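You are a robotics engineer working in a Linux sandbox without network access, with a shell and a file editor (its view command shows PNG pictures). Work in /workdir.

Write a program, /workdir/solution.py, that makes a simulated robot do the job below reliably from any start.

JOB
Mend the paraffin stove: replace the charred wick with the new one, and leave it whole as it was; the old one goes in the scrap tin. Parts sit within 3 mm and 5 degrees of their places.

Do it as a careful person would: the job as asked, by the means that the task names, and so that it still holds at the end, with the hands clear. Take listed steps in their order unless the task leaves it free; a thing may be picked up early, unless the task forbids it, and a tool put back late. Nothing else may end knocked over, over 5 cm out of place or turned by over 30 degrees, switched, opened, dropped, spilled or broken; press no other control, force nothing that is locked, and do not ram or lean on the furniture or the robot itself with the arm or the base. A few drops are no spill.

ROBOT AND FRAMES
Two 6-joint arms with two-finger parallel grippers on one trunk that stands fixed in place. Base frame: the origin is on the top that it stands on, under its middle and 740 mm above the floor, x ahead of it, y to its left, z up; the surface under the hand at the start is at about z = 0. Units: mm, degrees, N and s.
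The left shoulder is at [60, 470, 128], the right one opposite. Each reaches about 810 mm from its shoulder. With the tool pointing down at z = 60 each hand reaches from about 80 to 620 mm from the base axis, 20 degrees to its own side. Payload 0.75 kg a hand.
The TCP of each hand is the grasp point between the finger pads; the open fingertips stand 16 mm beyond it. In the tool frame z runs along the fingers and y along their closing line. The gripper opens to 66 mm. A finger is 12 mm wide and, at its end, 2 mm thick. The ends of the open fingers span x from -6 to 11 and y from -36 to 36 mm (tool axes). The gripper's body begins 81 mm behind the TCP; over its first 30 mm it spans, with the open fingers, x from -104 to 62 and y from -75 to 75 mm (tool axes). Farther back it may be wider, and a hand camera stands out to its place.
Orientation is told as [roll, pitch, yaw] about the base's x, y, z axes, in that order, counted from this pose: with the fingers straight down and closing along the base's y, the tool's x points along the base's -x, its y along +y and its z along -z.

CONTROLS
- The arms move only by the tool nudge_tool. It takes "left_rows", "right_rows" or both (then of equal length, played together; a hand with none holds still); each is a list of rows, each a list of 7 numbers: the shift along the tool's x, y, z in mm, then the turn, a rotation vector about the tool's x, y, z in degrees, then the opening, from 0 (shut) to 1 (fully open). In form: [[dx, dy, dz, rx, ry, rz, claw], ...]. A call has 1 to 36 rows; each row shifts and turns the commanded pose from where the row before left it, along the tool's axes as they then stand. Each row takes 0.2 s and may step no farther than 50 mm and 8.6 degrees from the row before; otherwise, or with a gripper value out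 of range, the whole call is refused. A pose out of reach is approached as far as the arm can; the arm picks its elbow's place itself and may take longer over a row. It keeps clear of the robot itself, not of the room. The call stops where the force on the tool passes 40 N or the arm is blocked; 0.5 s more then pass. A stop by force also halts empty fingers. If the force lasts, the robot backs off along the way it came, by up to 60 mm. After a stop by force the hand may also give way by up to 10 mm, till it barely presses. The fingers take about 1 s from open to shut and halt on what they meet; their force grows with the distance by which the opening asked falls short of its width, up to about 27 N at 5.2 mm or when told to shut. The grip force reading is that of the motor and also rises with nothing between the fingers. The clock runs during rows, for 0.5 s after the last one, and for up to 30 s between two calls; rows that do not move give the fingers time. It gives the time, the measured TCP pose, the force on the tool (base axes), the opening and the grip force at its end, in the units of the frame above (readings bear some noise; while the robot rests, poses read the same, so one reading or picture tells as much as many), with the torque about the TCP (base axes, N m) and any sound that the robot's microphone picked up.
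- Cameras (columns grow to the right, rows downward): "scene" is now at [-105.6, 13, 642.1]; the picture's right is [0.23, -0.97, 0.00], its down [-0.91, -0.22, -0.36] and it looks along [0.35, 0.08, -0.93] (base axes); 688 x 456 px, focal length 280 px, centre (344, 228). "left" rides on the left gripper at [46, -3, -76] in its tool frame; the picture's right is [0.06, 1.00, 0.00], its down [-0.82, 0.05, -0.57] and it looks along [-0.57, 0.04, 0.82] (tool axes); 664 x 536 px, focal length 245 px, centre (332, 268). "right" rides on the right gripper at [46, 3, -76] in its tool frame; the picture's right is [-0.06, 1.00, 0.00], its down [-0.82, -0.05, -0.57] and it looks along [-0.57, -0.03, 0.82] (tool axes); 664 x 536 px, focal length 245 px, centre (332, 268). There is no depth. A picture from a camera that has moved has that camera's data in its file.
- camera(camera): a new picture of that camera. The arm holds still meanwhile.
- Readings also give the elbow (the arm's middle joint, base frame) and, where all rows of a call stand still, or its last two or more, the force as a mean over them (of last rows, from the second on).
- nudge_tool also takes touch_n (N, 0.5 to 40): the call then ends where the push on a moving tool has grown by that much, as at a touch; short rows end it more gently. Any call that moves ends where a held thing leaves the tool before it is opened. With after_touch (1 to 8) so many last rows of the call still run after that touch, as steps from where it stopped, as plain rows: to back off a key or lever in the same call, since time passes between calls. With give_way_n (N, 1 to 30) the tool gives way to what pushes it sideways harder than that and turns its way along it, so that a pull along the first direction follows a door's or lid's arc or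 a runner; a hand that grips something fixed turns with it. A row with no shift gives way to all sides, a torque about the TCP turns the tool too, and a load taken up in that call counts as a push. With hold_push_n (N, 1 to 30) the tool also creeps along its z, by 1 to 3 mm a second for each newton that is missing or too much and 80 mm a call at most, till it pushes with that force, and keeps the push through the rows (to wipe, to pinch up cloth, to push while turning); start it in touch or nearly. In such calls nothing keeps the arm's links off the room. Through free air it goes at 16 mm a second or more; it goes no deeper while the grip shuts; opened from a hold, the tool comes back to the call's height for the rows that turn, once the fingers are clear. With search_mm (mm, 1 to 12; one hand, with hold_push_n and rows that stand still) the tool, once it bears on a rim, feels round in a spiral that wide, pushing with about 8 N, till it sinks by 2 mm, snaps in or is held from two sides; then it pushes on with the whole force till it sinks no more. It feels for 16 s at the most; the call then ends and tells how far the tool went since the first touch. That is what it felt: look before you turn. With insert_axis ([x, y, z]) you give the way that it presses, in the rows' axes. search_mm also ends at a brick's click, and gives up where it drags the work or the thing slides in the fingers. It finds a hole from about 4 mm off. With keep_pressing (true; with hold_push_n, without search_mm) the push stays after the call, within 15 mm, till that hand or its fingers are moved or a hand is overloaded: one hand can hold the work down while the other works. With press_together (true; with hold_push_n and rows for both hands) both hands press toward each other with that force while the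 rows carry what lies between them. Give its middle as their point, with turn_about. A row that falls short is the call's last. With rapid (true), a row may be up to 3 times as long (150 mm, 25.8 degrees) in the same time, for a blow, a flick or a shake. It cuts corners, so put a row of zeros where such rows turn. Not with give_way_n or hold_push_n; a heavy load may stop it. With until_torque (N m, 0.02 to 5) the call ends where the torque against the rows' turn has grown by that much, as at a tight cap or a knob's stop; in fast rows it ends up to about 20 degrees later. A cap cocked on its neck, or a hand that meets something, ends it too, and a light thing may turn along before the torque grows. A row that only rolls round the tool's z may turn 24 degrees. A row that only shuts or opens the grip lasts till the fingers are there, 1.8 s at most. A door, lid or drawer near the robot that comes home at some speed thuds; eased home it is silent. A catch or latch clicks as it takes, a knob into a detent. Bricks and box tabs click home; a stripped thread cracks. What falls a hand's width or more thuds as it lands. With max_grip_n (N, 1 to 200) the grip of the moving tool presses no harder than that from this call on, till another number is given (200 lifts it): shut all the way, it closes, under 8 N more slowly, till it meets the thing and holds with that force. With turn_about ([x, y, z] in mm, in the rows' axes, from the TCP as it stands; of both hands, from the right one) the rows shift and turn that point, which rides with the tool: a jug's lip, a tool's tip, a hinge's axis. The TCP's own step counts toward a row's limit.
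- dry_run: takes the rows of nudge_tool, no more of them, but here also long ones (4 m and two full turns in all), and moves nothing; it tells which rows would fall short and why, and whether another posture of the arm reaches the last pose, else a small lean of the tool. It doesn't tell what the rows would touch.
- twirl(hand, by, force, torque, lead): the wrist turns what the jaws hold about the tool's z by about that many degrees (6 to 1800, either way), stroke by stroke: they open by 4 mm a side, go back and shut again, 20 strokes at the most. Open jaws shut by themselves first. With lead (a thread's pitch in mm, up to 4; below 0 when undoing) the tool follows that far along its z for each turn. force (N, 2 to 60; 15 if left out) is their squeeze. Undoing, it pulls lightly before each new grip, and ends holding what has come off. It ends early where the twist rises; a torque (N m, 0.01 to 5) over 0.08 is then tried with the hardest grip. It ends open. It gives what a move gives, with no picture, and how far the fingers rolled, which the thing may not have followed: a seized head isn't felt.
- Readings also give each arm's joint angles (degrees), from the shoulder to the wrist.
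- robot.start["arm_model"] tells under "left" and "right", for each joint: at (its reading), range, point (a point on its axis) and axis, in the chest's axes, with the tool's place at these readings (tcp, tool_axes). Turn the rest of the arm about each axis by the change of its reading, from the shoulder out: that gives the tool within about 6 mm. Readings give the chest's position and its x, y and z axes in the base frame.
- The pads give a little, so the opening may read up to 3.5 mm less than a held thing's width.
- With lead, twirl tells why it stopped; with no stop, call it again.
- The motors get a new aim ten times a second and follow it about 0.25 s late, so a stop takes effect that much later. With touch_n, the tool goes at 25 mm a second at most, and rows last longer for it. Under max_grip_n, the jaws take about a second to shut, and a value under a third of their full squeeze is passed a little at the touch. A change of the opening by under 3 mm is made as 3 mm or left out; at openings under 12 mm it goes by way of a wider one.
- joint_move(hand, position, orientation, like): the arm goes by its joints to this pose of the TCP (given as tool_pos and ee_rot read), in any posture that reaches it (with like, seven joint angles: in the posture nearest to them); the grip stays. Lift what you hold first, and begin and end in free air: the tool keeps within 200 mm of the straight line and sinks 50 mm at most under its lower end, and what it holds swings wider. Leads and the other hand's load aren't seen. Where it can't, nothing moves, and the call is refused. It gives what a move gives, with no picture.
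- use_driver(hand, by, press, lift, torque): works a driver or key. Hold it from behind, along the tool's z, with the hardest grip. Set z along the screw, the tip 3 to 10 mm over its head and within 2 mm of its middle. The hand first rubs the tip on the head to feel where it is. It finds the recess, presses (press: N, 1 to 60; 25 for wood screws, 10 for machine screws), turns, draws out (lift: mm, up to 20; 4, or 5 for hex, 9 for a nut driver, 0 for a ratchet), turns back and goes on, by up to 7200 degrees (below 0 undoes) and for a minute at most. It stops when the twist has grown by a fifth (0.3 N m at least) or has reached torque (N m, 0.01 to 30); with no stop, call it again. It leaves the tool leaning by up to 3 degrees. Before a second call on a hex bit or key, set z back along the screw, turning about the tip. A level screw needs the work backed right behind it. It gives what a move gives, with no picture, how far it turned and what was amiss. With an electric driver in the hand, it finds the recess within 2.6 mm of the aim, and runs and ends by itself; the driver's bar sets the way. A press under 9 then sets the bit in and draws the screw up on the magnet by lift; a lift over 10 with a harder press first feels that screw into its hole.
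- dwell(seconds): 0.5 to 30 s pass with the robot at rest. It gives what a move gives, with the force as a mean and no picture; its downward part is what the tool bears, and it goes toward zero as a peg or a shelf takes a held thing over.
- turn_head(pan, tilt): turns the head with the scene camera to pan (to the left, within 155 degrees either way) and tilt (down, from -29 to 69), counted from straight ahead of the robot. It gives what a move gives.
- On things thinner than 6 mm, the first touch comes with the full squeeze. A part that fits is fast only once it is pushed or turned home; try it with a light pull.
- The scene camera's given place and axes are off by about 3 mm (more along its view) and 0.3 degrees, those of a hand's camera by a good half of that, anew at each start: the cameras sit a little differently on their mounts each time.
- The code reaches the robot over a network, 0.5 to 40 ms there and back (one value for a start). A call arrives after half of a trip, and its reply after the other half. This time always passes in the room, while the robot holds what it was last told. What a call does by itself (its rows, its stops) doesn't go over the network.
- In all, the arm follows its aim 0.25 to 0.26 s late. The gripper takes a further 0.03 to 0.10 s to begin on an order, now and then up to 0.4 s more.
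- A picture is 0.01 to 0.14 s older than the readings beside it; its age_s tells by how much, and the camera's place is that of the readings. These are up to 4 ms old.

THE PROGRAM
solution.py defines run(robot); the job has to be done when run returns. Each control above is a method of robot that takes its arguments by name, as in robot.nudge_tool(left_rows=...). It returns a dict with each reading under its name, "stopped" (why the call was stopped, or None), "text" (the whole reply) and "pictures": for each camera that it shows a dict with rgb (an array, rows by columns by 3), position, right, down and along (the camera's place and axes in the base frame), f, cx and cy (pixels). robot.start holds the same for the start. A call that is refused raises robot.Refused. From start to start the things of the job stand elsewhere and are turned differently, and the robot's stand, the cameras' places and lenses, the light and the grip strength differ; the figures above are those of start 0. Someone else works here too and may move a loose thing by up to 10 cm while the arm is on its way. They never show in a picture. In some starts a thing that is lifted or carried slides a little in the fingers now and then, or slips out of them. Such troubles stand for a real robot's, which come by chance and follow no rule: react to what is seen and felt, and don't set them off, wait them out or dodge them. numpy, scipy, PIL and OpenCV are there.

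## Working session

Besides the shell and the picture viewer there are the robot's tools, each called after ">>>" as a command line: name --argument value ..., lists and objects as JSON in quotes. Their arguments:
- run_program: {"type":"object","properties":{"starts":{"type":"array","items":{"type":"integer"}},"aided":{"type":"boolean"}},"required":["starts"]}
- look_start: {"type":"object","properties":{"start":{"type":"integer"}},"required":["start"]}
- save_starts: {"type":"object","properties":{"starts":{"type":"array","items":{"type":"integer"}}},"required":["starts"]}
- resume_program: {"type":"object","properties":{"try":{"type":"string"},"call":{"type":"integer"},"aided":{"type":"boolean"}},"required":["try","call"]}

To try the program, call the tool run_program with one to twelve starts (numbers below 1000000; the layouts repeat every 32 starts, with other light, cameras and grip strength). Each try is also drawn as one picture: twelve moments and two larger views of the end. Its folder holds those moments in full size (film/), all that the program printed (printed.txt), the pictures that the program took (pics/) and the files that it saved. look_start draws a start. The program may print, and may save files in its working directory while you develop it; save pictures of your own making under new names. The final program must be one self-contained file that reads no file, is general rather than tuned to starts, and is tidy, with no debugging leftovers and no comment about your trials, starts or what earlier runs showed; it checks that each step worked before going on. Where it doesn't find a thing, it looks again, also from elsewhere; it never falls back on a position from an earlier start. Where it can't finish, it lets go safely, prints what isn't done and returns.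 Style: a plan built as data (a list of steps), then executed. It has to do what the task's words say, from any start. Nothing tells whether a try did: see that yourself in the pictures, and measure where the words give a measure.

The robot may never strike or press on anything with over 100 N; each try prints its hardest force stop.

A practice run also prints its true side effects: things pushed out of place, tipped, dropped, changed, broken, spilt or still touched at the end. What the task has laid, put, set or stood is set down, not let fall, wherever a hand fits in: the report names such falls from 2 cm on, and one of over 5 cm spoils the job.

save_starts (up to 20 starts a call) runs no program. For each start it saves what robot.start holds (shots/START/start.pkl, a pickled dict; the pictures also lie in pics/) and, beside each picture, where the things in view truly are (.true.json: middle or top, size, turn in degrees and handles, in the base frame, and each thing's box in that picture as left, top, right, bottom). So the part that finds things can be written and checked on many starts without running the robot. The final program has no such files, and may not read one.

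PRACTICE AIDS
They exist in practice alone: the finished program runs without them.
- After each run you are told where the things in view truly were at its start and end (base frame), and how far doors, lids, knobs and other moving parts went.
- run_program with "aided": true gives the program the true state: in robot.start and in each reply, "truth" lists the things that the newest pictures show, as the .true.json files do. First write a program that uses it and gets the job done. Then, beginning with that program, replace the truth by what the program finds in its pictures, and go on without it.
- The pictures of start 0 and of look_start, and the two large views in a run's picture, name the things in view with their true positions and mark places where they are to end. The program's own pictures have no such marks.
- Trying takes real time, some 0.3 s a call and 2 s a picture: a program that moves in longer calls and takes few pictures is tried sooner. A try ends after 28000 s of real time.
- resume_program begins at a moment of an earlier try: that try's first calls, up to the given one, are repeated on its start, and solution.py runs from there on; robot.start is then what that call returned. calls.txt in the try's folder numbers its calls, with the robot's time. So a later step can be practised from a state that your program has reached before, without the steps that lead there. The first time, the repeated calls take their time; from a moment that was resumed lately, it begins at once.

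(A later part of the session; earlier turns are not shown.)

```bash
cd /workdir && cat src/b_vision.py src/c_parts.py
```

```text
# ---------------------------------------------------------------- shapes and their outlines

UNSEEN, SMOOTH, SHARP = -1, 0, 1


class Shape:
    """A body of revolution about z, with any flat-sided pieces.

    section: its (radius, height, kind) corners, anticlockwise. lines: straight edges as (start, end,
    normals of the two faces that meet there). blocks: convex pieces as half spaces; they hide things.
    """

    def __init__(self, section=(), lines=(), blocks=()):
        section = np.reshape(np.array(section, float), (-1, 3))
        self.corners, self.kinds = section[:, :2], section[:, 2]
        self.lines, self.blocks = lines, blocks

    def round_outline(self, eye, pitch):
        """Rows of (corner, next corner, share, angle, tangent), about `pitch` radians apart to the eye."""
        corners, rows = self.corners, [np.zeros((0, 7))]
        sides = np.diff(corners, axis=0)
        normals = np.c_[sides[:, 1], -sides[:, 0]] / np.linalg.norm(sides, axis=1)[:, None]
        away, toward = math.hypot(eye[0], eye[1]), math.atan2(eye[1], eye[0])
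        for i, (r, z) in enumerate(corners):
            if r <= 0 or self.kinds[i] == UNSEEN:
                continue
            distance = max(30.0, math.hypot(away - r / 2, eye[2] - z))
            count = int(np.clip(2 * math.pi * r / distance / pitch, 16, 200))
            a = (np.arange(count) + 0.5) * 2 * math.pi / count
            first, second = (n[0] * (away * np.cos(a) - r) + n[1] * (eye[2] - z) > 0
                             for n in normals[[i - 1, i % len(normals)]])
            a = a[first | second if self.kinds[i] == SHARP else first ^ second] + toward
            rows.append(np.c_[np.full((len(a), 2), i), 0 * a, a, -np.sin(a), np.cos(a), 0 * a])
        for i, ((r, z), side, n) in enumerate(zip(corners, sides, normals)):
            if n[0] < 0.05 or self.kinds[i] == self.kinds[i + 1] == UNSEEN:
                continue
            graze = (r - n[1] / n[0] * (eye[2] - z)) / max(away, 1e-6)
            if abs(graze) < 1:
                for a in (toward - math.acos(graze), toward + math.acos(graze)):
                    out = np.array([math.cos(a), math.sin(a), 0])
                    along = side[0] * out + side[1] * UP
                    t = self.shares(r * out + z * UP - eye, along, pitch)
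                    rows.append(np.c_[np.tile([i, i + 1], (len(t), 1)), t, np.tile([a, *along], (len(t), 1))])
        return np.vstack(rows)

    @staticmethod
    def shares(ray, along, pitch):
        ray = ray + along / 2
        seen = math.sqrt(max((along @ along) * (ray @ ray) - (along @ ray) ** 2, 0)) / (ray @ ray)
        count = int(np.clip(seen / pitch, 1, 200))
        return (np.arange(count) + 0.5) / count

    def outline(self, eye, pitch):
        """Points on the edges and silhouettes that face the eye, with their tangents."""
        rows = self.round_outline(eye, pitch)
        first, second = self.corners[rows[:, 0].astype(int)], self.corners[rows[:, 1].astype(int)]
        r, z = (first + (second - first) * rows[:, 2:3]).T
        points, tangents = [np.c_[r * np.cos(rows[:, 3]), r * np.sin(rows[:, 3]), z]], [rows[:, 4:]]
        for start, end, *normals in self.lines:
            if any((eye - start) @ n > 0 for n in normals):
                t = self.shares(start - eye, end - start, pitch)
                points.append(start + t[:, None] * (end - start))
                tangents.append(np.tile(end - start, (len(t), 1)))
        return np.vstack(points), np.vstack(tangents)

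    def hides(self, points, eye, skin=1.5):
        """Whether the shape lies between each point and the eye."""
        length = np.linalg.norm(eye - points, axis=1)[:, None]
        ray = (eye - points) / length
        r, z = self.corners[:-1].T
        dr, dz = np.diff(self.corners, axis=0).T
        dz = np.where(np.abs(dz) < 1e-3, 1e-3, dz)
        u0, u1 = (points[:, 2:] - z) / dz, ray[:, 2:] / dz
        r0, r1 = r + dr * u0, dr * u1
        a = (ray[:, :2] ** 2).sum(1)[:, None] - r1**2
        b = (points[:, :2] * ray[:, :2]).sum(1)[:, None] - r0 * r1
        square = b * b - a * ((points[:, :2] ** 2).sum(1)[:, None] - r0**2)
        hidden = np.zeros(len(points), bool)
        for sign in (-1, 1):
            t = (sign * np.sqrt(np.maximum(square, 0)) - b) / np.where(a == 0, 1e-12, a)
            hidden |= ((square > 0) & (t > skin) & (t < length) & (np.abs(u0 + u1 * t - 0.5) <= 0.5)).any(1)
        for planes in self.blocks:
            slope = ray @ planes[:, :3].T
            t = -(points @ planes[:, :3].T + planes[:, 3]) / np.where(slope == 0, 1e-12, slope)
            enter = np.maximum(np.where(slope < 0, t, -np.inf).max(1), skin)
            hidden |= enter < np.minimum(np.where(slope >= 0, t, np.inf).min(1), length[:, 0])
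        return hidden


def half_spaces(points):
    return np.unique(ConvexHull(points).equations.round(6), axis=0)


def plate(section, half_width, yaw):
    """Edges and half spaces of an upright plate with this anticlockwise (x, z) section."""
    R, lines = turn("z", yaw), []
    corners = np.array([[x, 0, z] for x, z in section], float) @ R.T
    sides = np.roll(corners, -1, axis=0) - corners
    across = R[:, 1] * half_width
    normals = np.cross(across, sides)
    for i, (corner, side) in enumerate(zip(corners, sides)):
        lines += [(corner + a, corner + side + a, normals[i], a) for a in (across, -across)]
        lines.append((corner - across, corner + across, normals[i], normals[i - 1]))
    return lines, half_spaces(np.vstack([corners + across, corners - across]))


# ---------------------------------------------------------------- matching outlines in a picture

FINGER_EDGES = np.array([[16.1, 19.0, -22], [8.9, 0.37, 16.4], [-1.1, 0.08, 15.7], [-24.7, 6.6, -50]])
FINGER_HULLS = (np.vstack([FINGER_EDGES, [[9, 2, 16.4], [20, 4, -33], [20, 27, -33], [-25, 30, -58]]]),
                np.array([[x, y, z] for x, z in ((20, -33), (27, -45), (5, -75), (-30, -85)) for y in (5, 50)]))


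def camera_pose(picture):
    axes = np.c_[picture["right"], picture["down"], picture["along"]]
    return pose(picture["position"], Rotation.from_matrix(axes).as_matrix())


class View:
    """A picture, prepared for finding edges. Its methods take points in the camera's frame."""

    def __init__(self, picture):
        self.focal, self.centre = picture["f"], np.array([picture["cx"], picture["cy"]]) - 0.5
        self.image = cv2.GaussianBlur(picture["rgb"].astype(np.float32), (0, 0), 0.8)
        level = np.sqrt(cv2.GaussianBlur(self.image.mean(2), (0, 0), 2.0) + 15)[..., None] / 10
        self.slopes = [cv2.Sobel(self.image, -1, dx, 1 - dx, ksize=1) / (2 * level) for dx in (1, 0)]
        self.free = np.zeros(self.image.shape[:2], bool)
        self.free[3:-3, 3:-3] = True

    def mask_fingers(self, mount, gap):
        mask = np.zeros(self.free.shape, np.uint8)
        for hull in FINGER_HULLS:
            for side in (-1, 1):
                pixels = self.project(carry(inverse(mount), (hull + [0, gap / 2, 0]) * [1, side, 1]))
                cv2.fillConvexPoly(mask, cv2.convexHull(pixels.round().astype(np.int32)), 1)
        self.free &= cv2.dilate(mask, np.ones((7, 7), np.uint8)) == 0

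    def project(self, points):
        return self.focal * points[..., :2] / np.maximum(points[..., 2:], 1.0) + self.centre

    def sample(self, layer, pixels):
        x, y = np.moveaxis(pixels, -1, 0).astype(np.float32)
        return cv2.remap(layer, x, y, cv2.INTER_LINEAR, borderMode=cv2.BORDER_REFLECT)

    def shows(self, points):
        column, row = np.moveaxis(self.project(points).round().astype(int), -1, 0)
        rows, columns = self.free.shape
        return (points[..., 2] > 15) & self.free[np.clip(row, 0, rows - 1), np.clip(column, 0, columns - 1)]

    def marks(self, items, others=(), spacing=4.0):
        """The visible outline of (shape, pose) items: its points, their pixels and normals there."""
        found = [[carry(T, p), t @ T[:3, :3].T] for shape, T in items
                 for p, t in [shape.outline(inverse(T)[:3, 3], spacing / self.focal)]]
        points, tangents = (np.vstack(column) for column in zip(*found))
        keep = self.shows(points)
        for shape, T in [*items, *others]:
            keep[keep] = ~shape.hides(carry(inverse(T), points[keep]), inverse(T)[:3, 3])
        points, tangents = points[keep], tangents[keep]
        pixels = self.project(points)
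        along = self.project(points + 1e-3 * tangents) - pixels
        along /= np.maximum(np.linalg.norm(along, axis=1), 1e-12)[:, None]
        return points, pixels, np.c_[-along[:, 1], along[:, 0]]

    def slopes_at(self, pixels, normals):
        """The colours' slopes across and along an outline; pixels holds a row for each normal."""
        gx, gy = (self.sample(layer, pixels) for layer in self.slopes)
        nx, ny = normals[:, 0, None, None], normals[:, 1, None, None]
        return gx * nx + gy * ny, gy * nx - gx * ny

    def edges(self, pixels, normals, reach):
        """How far along each normal the nearest clear edge lies, and its weight from 0 to 1."""
        offsets = np.arange(-reach - 1, reach + 1.01, 0.5)
        along = np.c_[normals[:, 1], -normals[:, 0]]
        slope = sum(self.slopes_at((pixels + k * along)[:, None] + offsets[:, None] * normals[:, None], normals)[0]
                    for k in (-1.5, 0, 1.5))
        size = np.linalg.norm(slope, axis=2) / 3
        middle = size[:, 2:-2]
        merit = ((middle >= size[:, 1:-3]) & (middle > size[:, 3:-1])) * middle / (middle + 8)
        merit *= np.exp(-0.5 * (offsets[2:-2] / (0.6 * reach)) ** 2)
        best, row = merit.argmax(1) + 2, np.arange(len(size))
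        before, peak, after = size[row, best - 2], size[row, best], size[row, best + 2]
        fraction = np.clip((before - after) / (2 * np.minimum(before - 2 * peak + after, -1e-6)), -0.5, 0.5)
        return offsets[best] + fraction, (merit.max(1) > 0) * peak**2 / (peak**2 + 9)

    def edginess(self, pixels, normals):
        across, along = (np.linalg.norm(slope, axis=2) for slope in self.slopes_at(pixels, normals))
        size = np.maximum(across - along, 0)
        return size / (size + 4)

    def leverage(self, points, normals):
        """How many pixels each point moves along its normal for a twist in the camera's frame."""
        depth = points[:, 2:]
        g = self.focal * np.c_[normals / depth, -(normals * points[:, :2]).sum(1)[:, None] / depth**2]
        return np.c_[np.cross(points, g), g]

    def first_guesses(self, items, others, covariance, count=4):
        """Likely motions of the items within their covariance, by sliding the outline over the picture."""
        points, pixels, normals = self.marks(items, others, spacing=7.0)
        if len(points) < 10:
            return []
        J = self.leverage(np.tile(points.mean(0), (2, 1)), np.eye(2))
        scatter = J @ covariance @ J.T
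        reach = min(3 * math.sqrt(scatter.diagonal().max()), 60)
        if reach < 4:
            return []
        gain = covariance @ J.T @ np.linalg.inv(scatter)
        steps = np.arange(-reach, reach + 0.1, 1.5)
        twists = np.stack(np.meshgrid(steps, steps), -1).reshape(-1, 2) @ gain.T
        moved = points[:, None] + np.cross(twists[:, :3], points[:, None]) + twists[:, 3:]
        merit = self.edginess(self.project(moved), normals).mean(0).reshape(len(steps), -1).astype(np.float32)
        merit = cv2.GaussianBlur(merit, (0, 0), 0.8)
        peaks = np.flatnonzero(merit >= cv2.dilate(merit, np.ones((3, 3))))
        return [twist(twists[i]) for i in peaks[np.argsort(-merit.flat[peaks])][:count]]

    def match(self, items, covariance, others=()):
        """The rigid motion of the items, within a covariance, that lays their outline on the edges."""
        stiffness, best = np.linalg.inv(covariance + spread(0.01, 0.01)), Match(np.eye(4), covariance, 0.0, 0)
        for motion in [np.eye(4), *self.first_guesses(items, others, covariance)]:
            found = self.refine(items, others, motion, stiffness)
            if found.merit > best.merit:
                best = found
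        return best

    def refine(self, items, others, motion, stiffness):
        for reach in (7, 5, 4, 3, 2, 2):
            points, pixels, normals = self.marks([(shape, motion @ T) for shape, T in items], others)
            if len(points) < 10:
                return Match(motion, np.linalg.inv(stiffness), 0.0, 0)
            offsets, clear = self.edges(pixels, normals, reach)
            J, step, so_far = self.leverage(points, normals), np.zeros(6), untwist(motion)
            for _ in range(5):
                weights = clear / (1 + ((offsets - J @ step) / (0.25 * reach)) ** 2) ** 2 / max(1.0, 0.3 * reach) ** 2
                information = J.T @ (J * weights[:, None]) + stiffness
                step = np.linalg.solve(information, J.T @ (weights * offsets) - stiffness @ so_far)
            motion = twist(step) @ motion
        score = float(np.mean(clear * np.exp(-0.5 * ((offsets - J @ step) / 0.7) ** 2)))
        surprise = untwist(motion) @ stiffness @ untwist(motion)
        return Match(motion, np.linalg.inv(information), score, len(points), surprise)


@dataclass
class Match:
    motion: np.ndarray
    covariance: np.ndarray
    score: float  # the share of the outline that lies on an edge
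    count: int
    surprise: float = 0.0

    @property
    def merit(self):
        return self.score - 0.003 * self.surprise


# ---------------------------------------------------------------- the parts
TANK = Shape([(0,0,-1),(98,0,-1),(100,3,-1),(100,38.4,0),(98.5,42.6,0),(95.7,45.3,0),(60,60,1),(56,72,1),(56,84,1),(52,84,1),(52,72,1),(19,72,1),(19,116,1),(0,116,-1)])
DRUM = Shape([(45,0,-1),(49.2,0,1),(49.2,172,1),(45.8,172,1),(25.85,172,1),(25.85,170,-1),(45,170,-1),(45,0,-1)])
FINS = [plate([(30, 12), (62, 12), (85, 26), (85, 34), (30, 34)], 4, yaw) for yaw in (45, 135, 225, 315)]
SUPPORT = Shape([(50.2,0,-1),(54.9,0,1),(54.9,12,1),(50.2,12,-1),(50.2,0,-1)], [line for lines, _ in FINS for line in lines], [block for _, block in FINS])
SPREADER = Shape([(0,8,-1),(28.5,8,-1),(28.5,12,1),(7,12,1),(7,32,-1),(6,33,1),(0,33,-1)])


@dataclass(eq=False)
class Thing:
    name: str
    shape: Shape
    pose: np.ndarray


class Rig:
    def __init__(self, robot):
        self.robot, self.state = robot, robot.start

    def call(self, name, **arguments):
        self.state = getattr(self.robot, name)(**arguments)
        return self.state

    def picture(self, camera):
        return self.robot.camera(camera=camera)["pictures"][camera]
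```

```bash
cd /workdir && cat src/d_hand.py dev/x1.py dev/hooks.py dev/mk.sh
```

```text
# ---------------------------------------------------------------- one hand

FULL_GAP = 66.0
PAD = np.array([3.5, 0.0, 10.0])  # where the fingers bear, in the tool's frame
SAG = np.array([0, 0.45, 0.45, 0, 0.3, 0])  # how far the joints hang below their command
DRIFT = spread(0.5, 1.5)  # the part of the readings' error that changes with posture


class Hand:
    """An arm and its camera. Poses are true ones, in the base frame, unless they are called readings.

    The readings' error is estimated by a Kalman filter over six joint offsets, a shift of the whole arm
    and a twist that drifts with posture. The joints' friction acts as slack, which each move takes up.
    """

    def __init__(self, rig, side):
        self.rig, self.side = rig, side
        self.claw, self.held, self.hold = 1.0, None, None
        self.slack = np.array([0.12, 0.5, 0.3, 0.15, 0.15, 0.15])
        self.aim, self.play = self.joints(), np.zeros(6)
        self.error, self.last_look = np.zeros(15), self.aim
        self.doubt = np.diag(np.r_[1.0, 0.6, 0.8, 1.5, 2.0, 2.0, 3.0, 3.0, 3.0, np.sqrt(DRIFT.diagonal())] ** 2)
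        self.mount = inverse(self.reading()) @ camera_pose(rig.robot.start["pictures"][side])

    # -- where it is

    def read(self, name):
        return self.rig.state[f"{self.side}_{name}"]

    def reading(self):
        turned = Rotation.from_euler("xyz", self.read("ee_rot"), degrees=True).as_matrix()
        return pose(self.read("tool_pos"), turned @ FINGERS_DOWN)

    def joints(self):
        return joints_for(self.side, self.reading())

    def error_map(self, q):
        return np.c_[joint_twists(self.side, q), np.eye(6)[:, 3:], np.eye(6)]

    def pose_at(self, q):
        return nudged(forward(self.side, q), self.error_map(q) @ self.error)

    def pose(self):
        return self.pose_at(self.joints())

    def joints_to(self, goal):
        q = joints_for(self.side, goal)
        for _ in range(2):
            q = joints_for(self.side, nudged(goal, -self.error_map(q) @ self.error))
        return q

    def load(self):
        """The pose of the thing in the fingers."""
        return self.pose() @ self.hold

    # -- seeing

    def calibrate(self, picture):
        """Finds where the camera sits on the hand, from the edges of the fingers."""
        lines = []
        for side in (-1, 1):
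            corners = (FINGER_EDGES + [0, self.read("finger_gap") / 2, 0]) * [1, side, 1]
            lines += [(a, b, self.mount[:3, 3] - a) for a, b in zip(corners, corners[1:])]
        found = View(picture).match([(Shape(lines=lines), inverse(self.mount))], spread(0.15, (1.3, 1.3, 2.3)))
        if found.score > 0.6:
            self.mount = self.mount @ inverse(found.motion)
        return found.score > 0.6

    def look(self):
        view = View(self.rig.picture(self.side))
        view.mask_fingers(self.mount, self.read("finger_gap"))
        self.let_drift(np.abs(self.joints() - self.last_look).max())
        self.last_look = self.joints()
        return view

    def let_drift(self, degrees):
        keep = np.r_[np.ones(9), np.full(6, math.exp(-0.03 - degrees / 40))]
        self.error *= keep
        self.doubt *= np.outer(keep, keep)
        self.doubt[9:, 9:] += DRIFT * (1 - keep[-1] ** 2)

    def in_camera(self, things):
        back = inverse(self.pose() @ self.mount)
        return [(t.shape, inverse(self.mount) @ self.hold if t is self.held else back @ t.pose) for t in things]

    def find(self, view, things, others, looseness, least=0.4):
        """Matches things that stand together; corrects them, within their looseness, and the hand."""
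        tool = self.pose()
        camera = tool @ self.mount
        by_hand = -into_camera(camera, tool[:3, 3]) @ self.error_map(self.joints())
        by_thing = into_camera(camera, things[0].pose[:3, 3])
        prior = by_hand @ self.doubt @ by_hand.T + by_thing @ looseness @ by_thing.T
        found = view.match(self.in_camera(things), prior, self.in_camera(t for t in others if t not in things))
        if found.merit < least:
            return False
        gain = self.doubt @ by_hand.T @ np.linalg.inv(prior)
        self.error += gain @ untwist(found.motion)
        self.doubt -= gain @ (prior - found.covariance) @ gain.T
        if looseness.any():
            motion = self.pose() @ self.mount @ found.motion @ inverse(camera)
            for thing in things:
                thing.pose = motion @ thing.pose
        return True

    def find_load(self, view, others, looseness, least=0.4):
        """Matches the thing in the fingers and corrects how it is held."""
        by_thing = into_camera(self.mount, PAD)
        found = view.match(self.in_camera([self.held]), by_thing @ looseness @ by_thing.T,
                           self.in_camera(t for t in others if t is not self.held))
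        if found.merit >= least:
            self.hold = self.mount @ found.motion @ inverse(self.mount) @ self.hold
        return found.merit >= least

    # -- moving

    def anchor(self):
        """In free air: takes the place that the arm has come to as its aim."""
        q = self.joints()
        self.aim, self.play = q, np.clip(self.aim + self.play - q, -self.slack, self.slack)

    def run(self, path, pace=25.0, rest=0, **options):
        """Moves the aim through these joint angles, at up to `pace` mm a row; tells why it was stopped."""
        rows = []
        for q in path:
            here = forward(self.side, self.aim + self.play - SAG)
            self.play = np.where(np.abs(q - self.aim) > 0.03, np.sign(q - self.aim) * self.slack, self.play)
            self.aim = np.array(q, float)
            step = untwist(inverse(here) @ forward(self.side, self.aim + self.play - SAG))
            count = max(1, math.ceil(max(np.linalg.norm(step[3:]) / pace, math.degrees(np.linalg.norm(step[:3])) / 6)))
            for i in range(count):
                shift = Rotation.from_rotvec(-step[:3] * i / count).apply(step[3:] / count)
                rows.append([*shift.tolist(), *np.degrees(step[:3] / count).tolist(), self.claw])
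        rows += [[0.0] * 6 + [self.claw]] * rest
        for i in range(0, len(rows), 36):
            stopped = self.rig.call("nudge_tool", **{f"{self.side}_rows": rows[i:i + 36]}, **options)["stopped"]
            if stopped:
                self.anchor()
                return stopped
        return None

    def line(self, start, goal, spacing=25.0):
        """Joint angles along the straight way between two poses."""
        span = max(np.linalg.norm(goal[:3, 3] - start[:3, 3]) / spacing,
                   math.degrees(np.linalg.norm(rotvec(goal[:3, :3] @ start[:3, :3].T))) / 6)
        count = max(1, math.ceil(span))
        return [self.joints_to(between(start, goal, (i + 1) / count)) for i in range(count)]

    def glide(self, goal, pace=25.0):
        """Straight through free air."""
        self.anchor()
        stopped = self.run(self.line(self.pose(), goal), pace)
        if stopped:
            raise Trouble(f"the {self.side} hand was stopped: {stopped}")

    def trim(self, point, goal, tolerance=0.4, tries=6):
        """Brings a point of the tool's frame to a goal by the three big joints, as the wrist moves in jerks."""
        for _ in range(tries):
            self.anchor()
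            miss = goal - carry(self.pose(), point)
            if np.linalg.norm(miss * [1, 1, 0.4]) < tolerance:
                break
            self.run([self.aim + self.big_joint_step(point, miss)], pace=8.0)

    def big_joint_step(self, point, shift):
        twists = joint_twists(self.side, self.aim)[:, :3].T
        rates = twists[:, 3:] + np.cross(twists[:, :3], forward(self.side, self.aim)[:3, :3] @ point)
        return np.r_[np.linalg.solve(rates.T, shift), 0, 0, 0]

    def settle(self, goal, point=PAD, tolerance=0.4):
        """Comes to a pose in free air: first in its turn, then exactly with one point."""
        for _ in range(4):
            if np.abs(self.joints_to(goal) - self.joints()).max() < 0.7:
                break
            self.glide(goal, pace=15.0)
        self.trim(point, carry(goal, point), tolerance)

    def gauge_slack(self):
        """Measures the big joints' slack by how far a swing there and back falls short."""
        swing = np.array([1.5, -1.5, 1.5, 0, 0, 0])
        self.anchor()
        middle, ends = self.aim, []
        for sign in (1, -1, 1):
            self.run([middle + sign * swing], pace=8.0)
            ends.append(self.joints())
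        short = np.abs(swing) - np.abs(ends[0] + ends[2] - 2 * ends[1]) / 4
        self.slack[:3] = np.clip(self.slack + short, 0.05, 1.2)[:3]

    def set_gap(self, gap, **options):
        self.claw = float(np.clip(gap / FULL_GAP, 0, 1))
        return self.run([], rest=3, **options)


def st(h,tag=''):
    print(DBG['n'],tag,h.side,'p',h.pose()[:3,3],'lag',h.pose()[:3,3]-h.pose_at(h.aim)[:3,3],'F',h.read('contact_force'),'gap',h.read('finger_gap'),h.read('gripper_force'))
def grasp_pose(point,az,lean):
    R=tool_axes(az,lean); return pose(np.array(point,float)-R@PAD,R)
def vertical(h,dz,pace=6,seg=20):
    T=h.pose_at(h.aim); n=math.ceil(abs(dz)/seg)
    for i in range(n):
        h.run(h.line(raised(T,dz*i/n),raised(T,dz*(i+1)/n),5),pace); st(h,'  v')
def run(robot):
    rig=Rig(robot); L,R=Hand(rig,'left'),Hand(rig,'right')
    for h in (L,R): h.calibrate(robot.start['pictures'][h.side])
    S=np.array([t for t in robot.start['truth'] if t['name']=='stove drum'][0]['centre'])*[1,1,0]
    tank,drum,sup=Thing('tank',TANK,pose(S)),Thing('drum',DRUM,pose(S+72*UP)),Thing('sup',SUPPORT,pose(S+232*UP))
    world=[tank,drum,sup]; NONE=np.zeros((6,6))
    for h in (L,R):
        a=bearing(h.side,S); u=turn('z',a)[:,0]
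        h.glide(pose(S-150*u+320*UP,tool_axes(a,25))); h.gauge_slack(); print(h.side,'slack',h.slack)
        h.find(h.look(),world,world,NONE); print(h.error)
        if h is L: h.glide(pose(S-250*u+340*UP,tool_axes(a,25)))
    h=R; G=grasp_pose(S+turn('z',-45)@[57.5,0,261],45,30)
    h.glide(raised(G,35)); h.find(h.look(),world,world,NONE)
    h.settle(raised(G,20)); st(h); h.find(h.look(),world,world,NONE); h.settle(G); st(h); print(G[:3,3]); h.find(h.look(),world,world,NONE)
    h.trim(PAD,carry(G,PAD)); h.anchor(); h.set_gap(0); st(h,'closed')
    h.held,h.hold=sup,inverse(h.pose())@sup.pose
    vertical(h,30,seg=10); v=h.look(); h.find_load(v,world,spread(4,2)); h.find(v,[tank,drum],world,NONE); print('load',h.load()[:3,3],tilt(h.load()),heading(h.load()))
    rig.picture('scene')
    P=upright([420,-380,0],-35)
    h.glide(raised(P,270)@inverse(h.hold)); h.glide(raised(P,20)@inverse(h.hold)); h.settle(raised(P,10)@inverse(h.hold)); h.find_load(h.look(),world,spread(4,2)); h.anchor()
    vertical(h,-18,seg=3); sup.pose=h.load(); h.held=None; h.set_gap(66); st(h,'open'); h.anchor(); vertical(h,40,seg=40)
    h.find(h.look(),[sup],world,spread((0,0,3),(3,3,0))); print(sup.pose[:3,3],heading(sup.pose))
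    h.glide(pose([250,-420,300],tool_axes(20,25)))
    # drum
    h=L; world=[tank,drum]; a=-75; G=grasp_pose(S+turn('z',a+90)@[36.5,0,236.5],a,35)
    h.glide(raised(G,50)); h.set_gap(42); h.find(h.look(),world,world,NONE)
    h.settle(raised(G,22)); h.find(h.look(),world,world,NONE); h.settle(G); st(h); print(G[:3,3]); h.find(h.look(),world,world,NONE)
    h.trim(PAD,carry(G,PAD)); h.anchor(); h.set_gap(0); st(h,'closed')
    h.held,h.hold=drum,inverse(h.pose())@drum.pose
    for dz in (20,20,40,40,45):
        vertical(h,dz); v=h.look(); h.find_load(v,world,spread(3,2)); h.find(v,[tank],world,NONE); print('load',h.load()[:3,3],h.load()[:3,2]*57.3,heading(h.load()))
        D=upright([*S[:2],h.load()[2,3]],heading(h.load())); h.settle(D@inverse(h.hold),h.hold[:3,3]); h.anchor()
    rig.picture('scene')
    for p,yaw in (((S[0]+95,S[1]-10,235),8),((S[0]+115,S[1]-45,110),8),((335,-90,70),12),((335,-90,12),12)): h.glide(upright(p,yaw)@inverse(h.hold)); st(h,'carry')
    h.find_load(h.look(),world,spread(3,2)); h.settle(upright((335,-90,12),12)@inverse(h.hold)); h.anchor()
    vertical(h,-18,seg=3); drum.pose=h.load(); h.held=None; h.set_gap(42); st(h,'open'); h.anchor(); vertical(h,40,seg=40)
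    h.find(h.look(),[drum],world,spread(0,(3,3,0))); print(drum.pose[:3,3])
    h.glide(pose([300,100,330],tool_axes(-60,35))); h.set_gap(66)
    for h in (L,R):
        a=bearing(h.side,S); u=turn('z',a)[:,0]
        for back,z,lean in ((150,300,25),(0,250,20),(70,230,35),(70,180,40),(90,140,45),(150,200,35),(250,300,30)):
            h.glide(pose(S-back*u+z*UP,tool_axes(a,lean))); h.find(h.look(),[tank],[],NONE,.3)
    rig.picture('scene')

# ======== development hooks (never part of the final program)
import pickle as _pk, time as _tm
np.set_printoptions(precision=2, suppress=True, linewidth=220)
DBG = dict(n=0, log=[], tag='')
_call, _pic, _match = Rig.call, Rig.picture, View.match
def _c(self, name, **k):
    DBG['n'] += 1; r = _call(self, name, **k)
    if r.get('stopped'): print('   !! call', DBG['n'], 'stopped:', r['stopped'])
    for line in r['text'].split('\n'):
        if 'sound' in line or 'heard' in line: print('   !! call', DBG['n'], line)
    return r
def _p(self, cam):
    DBG['n'] += 1; p = _pic(self, cam); DBG['pic'] = (DBG['n'], cam); DBG['truth'] = None; return p
def _names(): return {id(v): k for k, v in globals().items() if isinstance(v, Shape)}
def _m(self, items, cov, others=(), **k):
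    f = _match(self, items, cov, others, **k); nm = _names()
    enc = lambda its: [(nm.get(id(s)), T) for s, T in its]
    DBG['log'].append(dict(pic=DBG.get('pic'), items=enc(items), others=enc(others), cov=cov, X=f.motion, score=f.score, free=np.packbits(self.free), sum=float(self.image.sum())))
    x = untwist(f.motion); c = items[0][1][:3, 3]
    print(f"      m{len(DBG['log'])-1} {DBG.get('pic')} {'+'.join(str(nm.get(id(s)))[:5] for s, _ in items)} sc {f.score:.2f} n {f.count} sur {f.surprise:.1f} rot {np.degrees(np.linalg.norm(x[:3])):.1f} d {carry(f.motion, c) - c}")
    return f
Rig.call, Rig.picture, View.match = _c, _p, _m
_run = run
def run(robot):
    try: _run(robot)
    finally: _pk.dump(DBG['log'], open('log.pkl', 'wb')); print('cpu', _tm.process_time())
#!/bin/bash
# usage: mk.sh [experiment.py] ; builds solution.py (with hooks) and dev/S.py (library only)
cd /workdir
cat src/*.py > dev/S.py
cat src/*.py $1 dev/hooks.py > solution.py
python3 -c "import ast;ast.parse(open('solution.py').read())"
```

>>> run_program --starts '[1]' --aided true

```text
start 1: the program ran to its end; ended at 191 s after 182 calls; force stops 0; side effects: none; picture: runs/009_start1/film.png
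truly, at the start (base frame, mm): new wick middle [156.0, 242.0, 26.0], turned 136.0 degrees; flame spreader middle [170.0, 50.0, 204.0], turned -90.0 degrees; stove drum middle [170.0, 50.0, 158.0], turned -90.0 degrees; pan support middle [170.0, 50.0, 249.0], turned -90.0 degrees; stove scrap top [29.0, -195.0, 4.0], turned -68.0 degrees; leaflet middle [463.0, 246.0, 133.0], turned -91.0 degrees
truly, at the end (base frame, mm): new wick middle [156.0, 242.0, 26.0], turned 136.0 degrees; wick collar middle [170.0, 50.0, 100.0], turned -90.0 degrees; inner flame tube middle [170.0, 50.0, 156.0], turned -90.0 degrees; outer flame tube middle [170.0, 50.0, 145.0], turned -90.0 degrees; flame spreader middle [170.0, 50.0, 204.0], turned -90.0 degrees; stove drum middle [337.0, -91.0, 86.0], turned -83.0 degrees; pan support middle [427.0, -374.0, 17.0], turned -125.0 degrees; stove scrap top [29.0, -195.0, 4.0], turned -68.0 degrees; scrap tin middle [29.0, -195.0, 15.0], turned -68.0 degrees; paraffin stove middle [170.0, 41.0, 58.0], turned -90.0 degrees; leaflet middle [463.0, 246.0, 133.0], turned -91.0 degrees
1454979772007277
132 carry left p [297.6   61.8  412.87] lag [-1.77  3.93  4.13] F [-7.6, 9.7, -15.2] gap 23.0 32.7
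133 carry left p [318.65  22.61 281.83] lag [-0.72 -0.26 -1.91] F [0.4, -1.2, 2.6] gap 23.0 33.5
134 carry left p [369.23 -72.26 240.12] lag [ 1.19 -2.48 -3.62] F [-9.8, 17.5, -10.3] gap 23.0 33.1
135 carry left p [368.48 -71.66 173.82] lag [  0.44  -1.88 -11.93] F [11.0, -17.3, 2.5] gap 23.2 33.3
      m24 (136, 'left') DRUM sc 0.33 n 324 sur 0.5 rot 1.2 d [1.32 1.76 2.61]
143   v left p [367.73 -69.05 180.96] lag [ 0.11  0.77 -1.52] F [5.6, -9.8, 1.1] gap 23.0 33.3
144   v left p [367.54 -68.66 179.35] lag [-0.08  1.16 -0.13] F [5.5, -8.8, 2.3] gap 23.0 32.9
145   v left p [367.92 -69.16 178.98] lag [0.3  0.66 2.49] F [3.8, -6.7, 1.8] gap 23.0 32.7
146   v left p [367.42 -68.38 174.77] lag [-0.2   1.44  1.28] F [5.3, -8.5, 3.5] gap 23.0 32.5
147   v left p [367.89 -69.28 175.09] lag [0.27 0.54 4.61] F [3.7, -7.2, 5.1] gap 23.0 32.8
148   v left p [369.76 -69.68 174.54] lag [2.13 0.14 7.06] F [7.8, -13.1, 8.1] gap 23.2 32.8
149 open left p [368.75 -70.07 171.23] lag [ 1.13 -0.26  3.74] F [7.1, -10.4, 3.7] gap 42.1 0.3
150   v left p [369.4  -71.14 219.72] lag [ 0.65 -1.06  8.49] F [-7.1, 10.4, -6.1] gap 42.1 0.0
      m25 (151, 'left') DRUM sc 0.93 n 400 sur 3.1 rot 0.9 d [-1.53 -0.49 -0.84]
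[338.95 -95.     0.92]
      m26 (155, 'left') TANK sc 0.69 n 317 sur 0.4 rot 0.3 d [0.49 0.86 0.82]
      m27 (157, 'left') TANK sc 0.47 n 348 sur 1.6 rot 0.4 d [-0.67  0.65  2.1 ]
      m28 (159, 'left') TANK sc 0.66 n 452 sur 1.1 rot 0.3 d [ 0.78 -0.13 -0.11]
      m29 (161, 'left') TANK sc 0.66 n 513 sur 0.1 rot 0.0 d [ 0.36 -0.14 -0.15]
      m30 (163, 'left') TANK sc 0.64 n 545 sur 1.8 rot 0.3 d [ 1.16 -0.66  0.05]
      m31 (165, 'left') TANK sc 0.66 n 372 sur 0.3 rot 0.1 d [ 0.32  0.31 -0.41]
      m32 (167, 'left') TANK sc 0.68 n 242 sur 0.0 rot 0.1 d [0.25 0.08 0.25]
      m33 (169, 'right') TANK sc 0.63 n 316 sur 2.8 rot 0.7 d [0.73 3.3  3.97]
      m34 (171, 'right') TANK sc 0.39 n 350 sur 2.1 rot 0.3 d [-2.06  0.45  1.32]
      m35 (173, 'right') TANK sc 0.62 n 460 sur 5.0 rot 0.6 d [-0.27 -0.4  -0.35]
      m36 (175, 'right') TANK sc 0.61 n 512 sur 2.1 rot 0.3 d [-2.05  0.6   1.29]
      m37 (177, 'right') TANK sc 0.59 n 547 sur 1.4 rot 0.4 d [-0.97  0.67  0.58]
      m38 (179, 'right') TANK sc 0.62 n 372 sur 0.6 rot 0.2 d [-0.79  0.26 -0.73]
      m39 (181, 'right') TANK sc 0.60 n 244 sur 0.4 rot 0.2 d [-0.19  0.25  0.96]
cpu 10.482233908
```

```bash
cd /workdir && cat runs/009_start1/printed.txt | head -150; ls runs/009_start1/pics | grep png
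```

```text
      m0 None None sc 0.98 n 142 sur 2.2 rot 0.1 d [-1.27 -1.28 -0.44]
      m1 None None sc 0.95 n 143 sur 1.3 rot 0.1 d [-0.04 -0.85  0.44]
left slack [0.1  0.51 0.68 0.15 0.15 0.15]
      m2 (5, 'left') TANK+DRUM+SUPPO sc 0.85 n 562 sur 2.3 rot 2.9 d [ -0.67 -14.74  -9.29]
[ 0.7  -0.06 -0.16 -0.76 -1.47 -1.33 -1.32 -0.54 -0.15 -0.   -0.    0.   -0.33 -0.13 -0.04]
right slack [0.22 0.59 0.51 0.15 0.15 0.15]
      m3 (11, 'right') TANK+DRUM+SUPPO sc 0.74 n 562 sur 2.6 rot 2.2 d [15.72 12.96  9.82]
[-0.74 -0.1   0.13 -0.71  1.61 -1.46  1.53 -1.1   0.17 -0.    0.    0.    0.38 -0.27  0.04]
      m4 (13, 'right') TANK+DRUM+SUPPO sc 0.83 n 680 sur 3.1 rot 0.5 d [-3.2  -0.51  2.4 ]
20  right p [207.98   7.25 292.52] lag [-1.22 -0.66  1.13] F [-2.7, -8.9, -6.3] gap 66.1 0.0
      m5 (21, 'right') TANK+DRUM+SUPPO sc 0.82 n 671 sur 6.5 rot 0.3 d [-0.43 -0.67 -2.39]
28  right p [208.76   8.22 270.76] lag [-0.53  0.3  -0.62] F [-0.7, -7.2, -3.1] gap 66.1 0.2
[209.27   7.95 271.41]
      m6 (29, 'right') TANK+DRUM+SUPPO sc 0.82 n 646 sur 0.3 rot 0.1 d [-0.38 -0.5  -0.19]
36 closed right p [209.3    8.38 270.25] lag [-0.5  -0.51 -0.38] F [-0.4, -2.4, 1.6] gap 54.5 32.7
37   v right p [208.57   8.64 279.92] lag [-1.23 -0.25 -0.7 ] F [-1.7, -11.2, -9.3] gap 54.5 33.3
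38   v right p [208.75   9.5  287.6 ] lag [-1.05  0.62 -3.02] F [-2.0, -8.1, -7.0] gap 54.5 32.5
39   v right p [208.93   8.96 299.37] lag [-0.87  0.08 -1.26] F [-2.0, -12.1, -10.5] gap 54.5 32.9
      m7 (40, 'right') SUPPO sc 0.80 n 324 sur 0.1 rot 0.1 d [0.38 0.25 0.18]
      m8 (40, 'right') TANK+DRUM sc 0.79 n 229 sur 0.1 rot 0.1 d [-0.25 -0.2  -0.31]
load [169.68  51.03 261.31] 0.38990685890408744 0.19839306473779375
      m9 (51, 'right') SUPPO sc 0.81 n 324 sur 0.0 rot 0.1 d [-0.1  -0.02  0.05]
52   v right p [ 428.79 -436.95   45.48] lag [ 0.22  0.55 -0.2 ] F [0.8, -0.6, 3.4] gap 54.5 32.6
53   v right p [ 429.2  -437.08   41.9 ] lag [ 0.63  0.42 -0.77] F [1.0, 0.4, 2.0] gap 54.5 33.7
54   v right p [ 428.71 -436.89   40.3 ] lag [0.14 0.61 0.63] F [-0.2, -0.3, 4.1] gap 54.5 32.5
55   v right p [ 429.84 -436.14   39.68] lag [1.27 1.36 3.01] F [-0.6, -1.0, 7.9] gap 54.5 33.1
56   v right p [ 431.27 -435.78   39.37] lag [2.7  1.72 5.7 ] F [-4.0, -1.0, 11.7] gap 54.5 32.5
57   v right p [ 432.7  -435.67   39.06] lag [4.13 1.83 8.39] F [-5.8, -2.3, 16.8] gap 54.5 32.5
58 open right p [ 429.86 -435.66   32.45] lag [1.29 1.84 1.77] F [-0.1, -0.2, 4.1] gap 65.5 0.0
59   v right p [ 431.99 -436.68   75.71] lag [ 2.13 -1.03  3.27] F [0.9, -0.7, -7.6] gap 65.5 0.0
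      m10 (60, 'right') SUPPO sc 0.88 n 339 sur 5.5 rot 1.4 d [ 0.2   0.85 -1.23]
[ 427.   -379.04    1.09] -35.22657498495195
      m11 (64, 'left') TANK+DRUM sc 0.93 n 396 sur 0.5 rot 0.3 d [-1.76  0.47  0.21]
      m12 (73, 'left') TANK+DRUM sc 0.90 n 438 sur 0.1 rot 0.0 d [-0.16  0.12 -0.25]
80  left p [203.63  63.75 243.83] lag [-0.86  1.53 -2.85] F [-0.4, -1.5, 5.9] gap 41.9 0.0
[204.51  62.22 246.7 ]
      m13 (81, 'left') TANK+DRUM sc 0.87 n 416 sur 0.5 rot 0.1 d [ 0.29 -0.39 -0.  ]
88 closed left p [206.52  62.91 245.74] lag [3.21 0.29 0.23] F [0.4, 3.0, 3.2] gap 23.2 32.6
89   v left p [205.37  62.65 263.02] lag [ 2.06  0.04 -2.5 ] F [1.0, 0.2, -8.7] gap 23.2 33.0
      m14 (90, 'left') DRUM sc 0.40 n 333 sur 4.0 rot 4.2 d [9.13 1.02 7.51]
      m15 (90, 'left') TANK sc 0.85 n 24 sur 0.1 rot 0.1 d [-0.35 -0.05 -0.07]
load [169.35  51.47  89.11] [-0.16 -0.47 57.3 ] -0.47882726450602253
97   v left p [206.16  58.22 287.7 ] lag [-0.18 -0.52  2.25] F [-2.4, 7.2, -8.2] gap 23.2 32.8
      m16 (98, 'left') DRUM sc 0.39 n 336 sur 4.1 rot 4.3 d [8.72 1.56 8.93]
      m17 (98, 'left') TANK sc 0.85 n 13 sur 0.0 rot 0.0 d [-0.05  0.07  0.15]
load [170.4  46.4 113.7] [-0.28 -0.23 57.3 ] -0.5692098052014849
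106   v left p [207.92  62.43 315.12] lag [-0.28  0.3   4.35] F [-3.5, 8.5, -9.6] gap 23.0 32.9
107   v left p [207.66  63.3  335.11] lag [-0.53  1.17  4.34] F [-4.0, 8.0, -9.7] gap 23.0 32.7
      m18 (108, 'left') DRUM sc 0.39 n 336 sur 4.1 rot 4.3 d [8.47 1.64 9.32]
      m19 (108, 'left') TANK sc 0.00 n 0 sur 0.0 rot 0.0 d [0. 0. 0.]
load [171.62  47.44 161.5 ] [-0.17  1.04 57.29] -0.3377102810590779
111   v left p [205.56  60.28 355.85] lag [-0.19 -1.53  0.99] F [-3.2, 8.4, -11.7] gap 23.0 33.2
112   v left p [205.07  60.84 376.55] lag [-0.69 -0.97  1.69] F [-3.3, 8.3, -11.6] gap 23.0 32.5
      m20 (113, 'left') DRUM sc 0.41 n 336 sur 4.0 rot 4.4 d [8.   1.96 9.53]
      m21 (113, 'left') TANK sc 0.00 n 0 sur 0.0 rot 0.0 d [0. 0. 0.]
load [168.37  47.59 202.86] [ 0.05  0.17 57.3 ] -0.2984910856383808
120   v left p [206.22  62.78 392.97] lag [-0.32  0.38  2.66] F [-3.7, 8.9, -12.4] gap 23.0 33.4
121   v left p [206.6   61.91 407.66] lag [ 0.05 -0.49  2.35] F [-3.5, 9.0, -13.2] gap 23.0 33.0
122   v left p [206.37  62.14 422.75] lag [-0.18 -0.26  2.44] F [-4.1, 9.6, -14.8] gap 23.0 33.2
      m22 (123, 'left') DRUM sc 0.38 n 336 sur 4.1 rot 4.3 d [8.72 1.36 8.71]
      m23 (123, 'left') TANK sc 0.00 n 0 sur 0.0 rot 0.0 d [0. 0. 0.]
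load [170.66  47.83 248.94] [-0.27  0.49 57.3 ] -0.1454979772007277
132 carry left p [297.6   61.8  412.87] lag [-1.77  3.93  4.13] F [-7.6, 9.7, -15.2] gap 23.0 32.7
133 carry left p [318.65  22.61 281.83] lag [-0.72 -0.26 -1.91] F [0.4, -1.2, 2.6] gap 23.0 33.5
134 carry left p [369.23 -72.26 240.12] lag [ 1.19 -2.48 -3.62] F [-9.8, 17.5, -10.3] gap 23.0 33.1
135 carry left p [368.48 -71.66 173.82] lag [  0.44  -1.88 -11.93] F [11.0, -17.3, 2.5] gap 23.2 33.3
      m24 (136, 'left') DRUM sc 0.33 n 324 sur 0.5 rot 1.2 d [1.32 1.76 2.61]
143   v left p [367.73 -69.05 180.96] lag [ 0.11  0.77 -1.52] F [5.6, -9.8, 1.1] gap 23.0 33.3
144   v left p [367.54 -68.66 179.35] lag [-0.08  1.16 -0.13] F [5.5, -8.8, 2.3] gap 23.0 32.9
145   v left p [367.92 -69.16 178.98] lag [0.3  0.66 2.49] F [3.8, -6.7, 1.8] gap 23.0 32.7
146   v left p [367.42 -68.38 174.77] lag [-0.2   1.44  1.28] F [5.3, -8.5, 3.5] gap 23.0 32.5
147   v left p [367.89 -69.28 175.09] lag [0.27 0.54 4.61] F [3.7, -7.2, 5.1] gap 23.0 32.8
148   v left p [369.76 -69.68 174.54] lag [2.13 0.14 7.06] F [7.8, -13.1, 8.1] gap 23.2 32.8
149 open left p [368.75 -70.07 171.23] lag [ 1.13 -0.26  3.74] F [7.1, -10.4, 3.7] gap 42.1 0.3
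150   v left p [369.4  -71.14 219.72] lag [ 0.65 -1.06  8.49] F [-7.1, 10.4, -6.1] gap 42.1 0.0
      m25 (151, 'left') DRUM sc 0.93 n 400 sur 3.1 rot 0.9 d [-1.53 -0.49 -0.84]
[338.95 -95.     0.92]
      m26 (155, 'left') TANK sc 0.69 n 317 sur 0.4 rot 0.3 d [0.49 0.86 0.82]
      m27 (157, 'left') TANK sc 0.47 n 348 sur 1.6 rot 0.4 d [-0.67  0.65  2.1 ]
      m28 (159, 'left') TANK sc 0.66 n 452 sur 1.1 rot 0.3 d [ 0.78 -0.13 -0.11]
      m29 (161, 'left') TANK sc 0.66 n 513 sur 0.1 rot 0.0 d [ 0.36 -0.14 -0.15]
      m30 (163, 'left') TANK sc 0.64 n 545 sur 1.8 rot 0.3 d [ 1.16 -0.66  0.05]
      m31 (165, 'left') TANK sc 0.66 n 372 sur 0.3 rot 0.1 d [ 0.32  0.31 -0.41]
      m32 (167, 'left') TANK sc 0.68 n 242 sur 0.0 rot 0.1 d [0.25 0.08 0.25]
      m33 (169, 'right') TANK sc 0.63 n 316 sur 2.8 rot 0.7 d [0.73 3.3  3.97]
      m34 (171, 'right') TANK sc 0.39 n 350 sur 2.1 rot 0.3 d [-2.06  0.45  1.32]
      m35 (173, 'right') TANK sc 0.62 n 460 sur 5.0 rot 0.6 d [-0.27 -0.4  -0.35]
      m36 (175, 'right') TANK sc 0.61 n 512 sur 2.1 rot 0.3 d [-2.05  0.6   1.29]
      m37 (177, 'right') TANK sc 0.59 n 547 sur 1.4 rot 0.4 d [-0.97  0.67  0.58]
      m38 (179, 'right') TANK sc 0.62 n 372 sur 0.6 rot 0.2 d [-0.79  0.26 -0.73]
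      m39 (181, 'right') TANK sc 0.60 n 244 sur 0.4 rot 0.2 d [-0.19  0.25  0.96]
cpu 10.482233908
000_left.png
000_right.png
000_scene.png
006_left.png
013_right.png
016_right.png
025_right.png
034_right.png
047_right.png
048_scene.png
060_right.png
071_right.png
076_left.png
086_left.png
096_left.png
106_left.png
115_left.png
127_left.png
133_left.png
144_left.png
153_scene.png
158_left.png
175_left.png
180_left.png
182_left.png
184_left.png
187_left.png
189_left.png
191_left.png
193_left.png
196_right.png
198_right.png
200_right.png
202_right.png
204_right.png
206_right.png
209_right.png
210_scene.png
```

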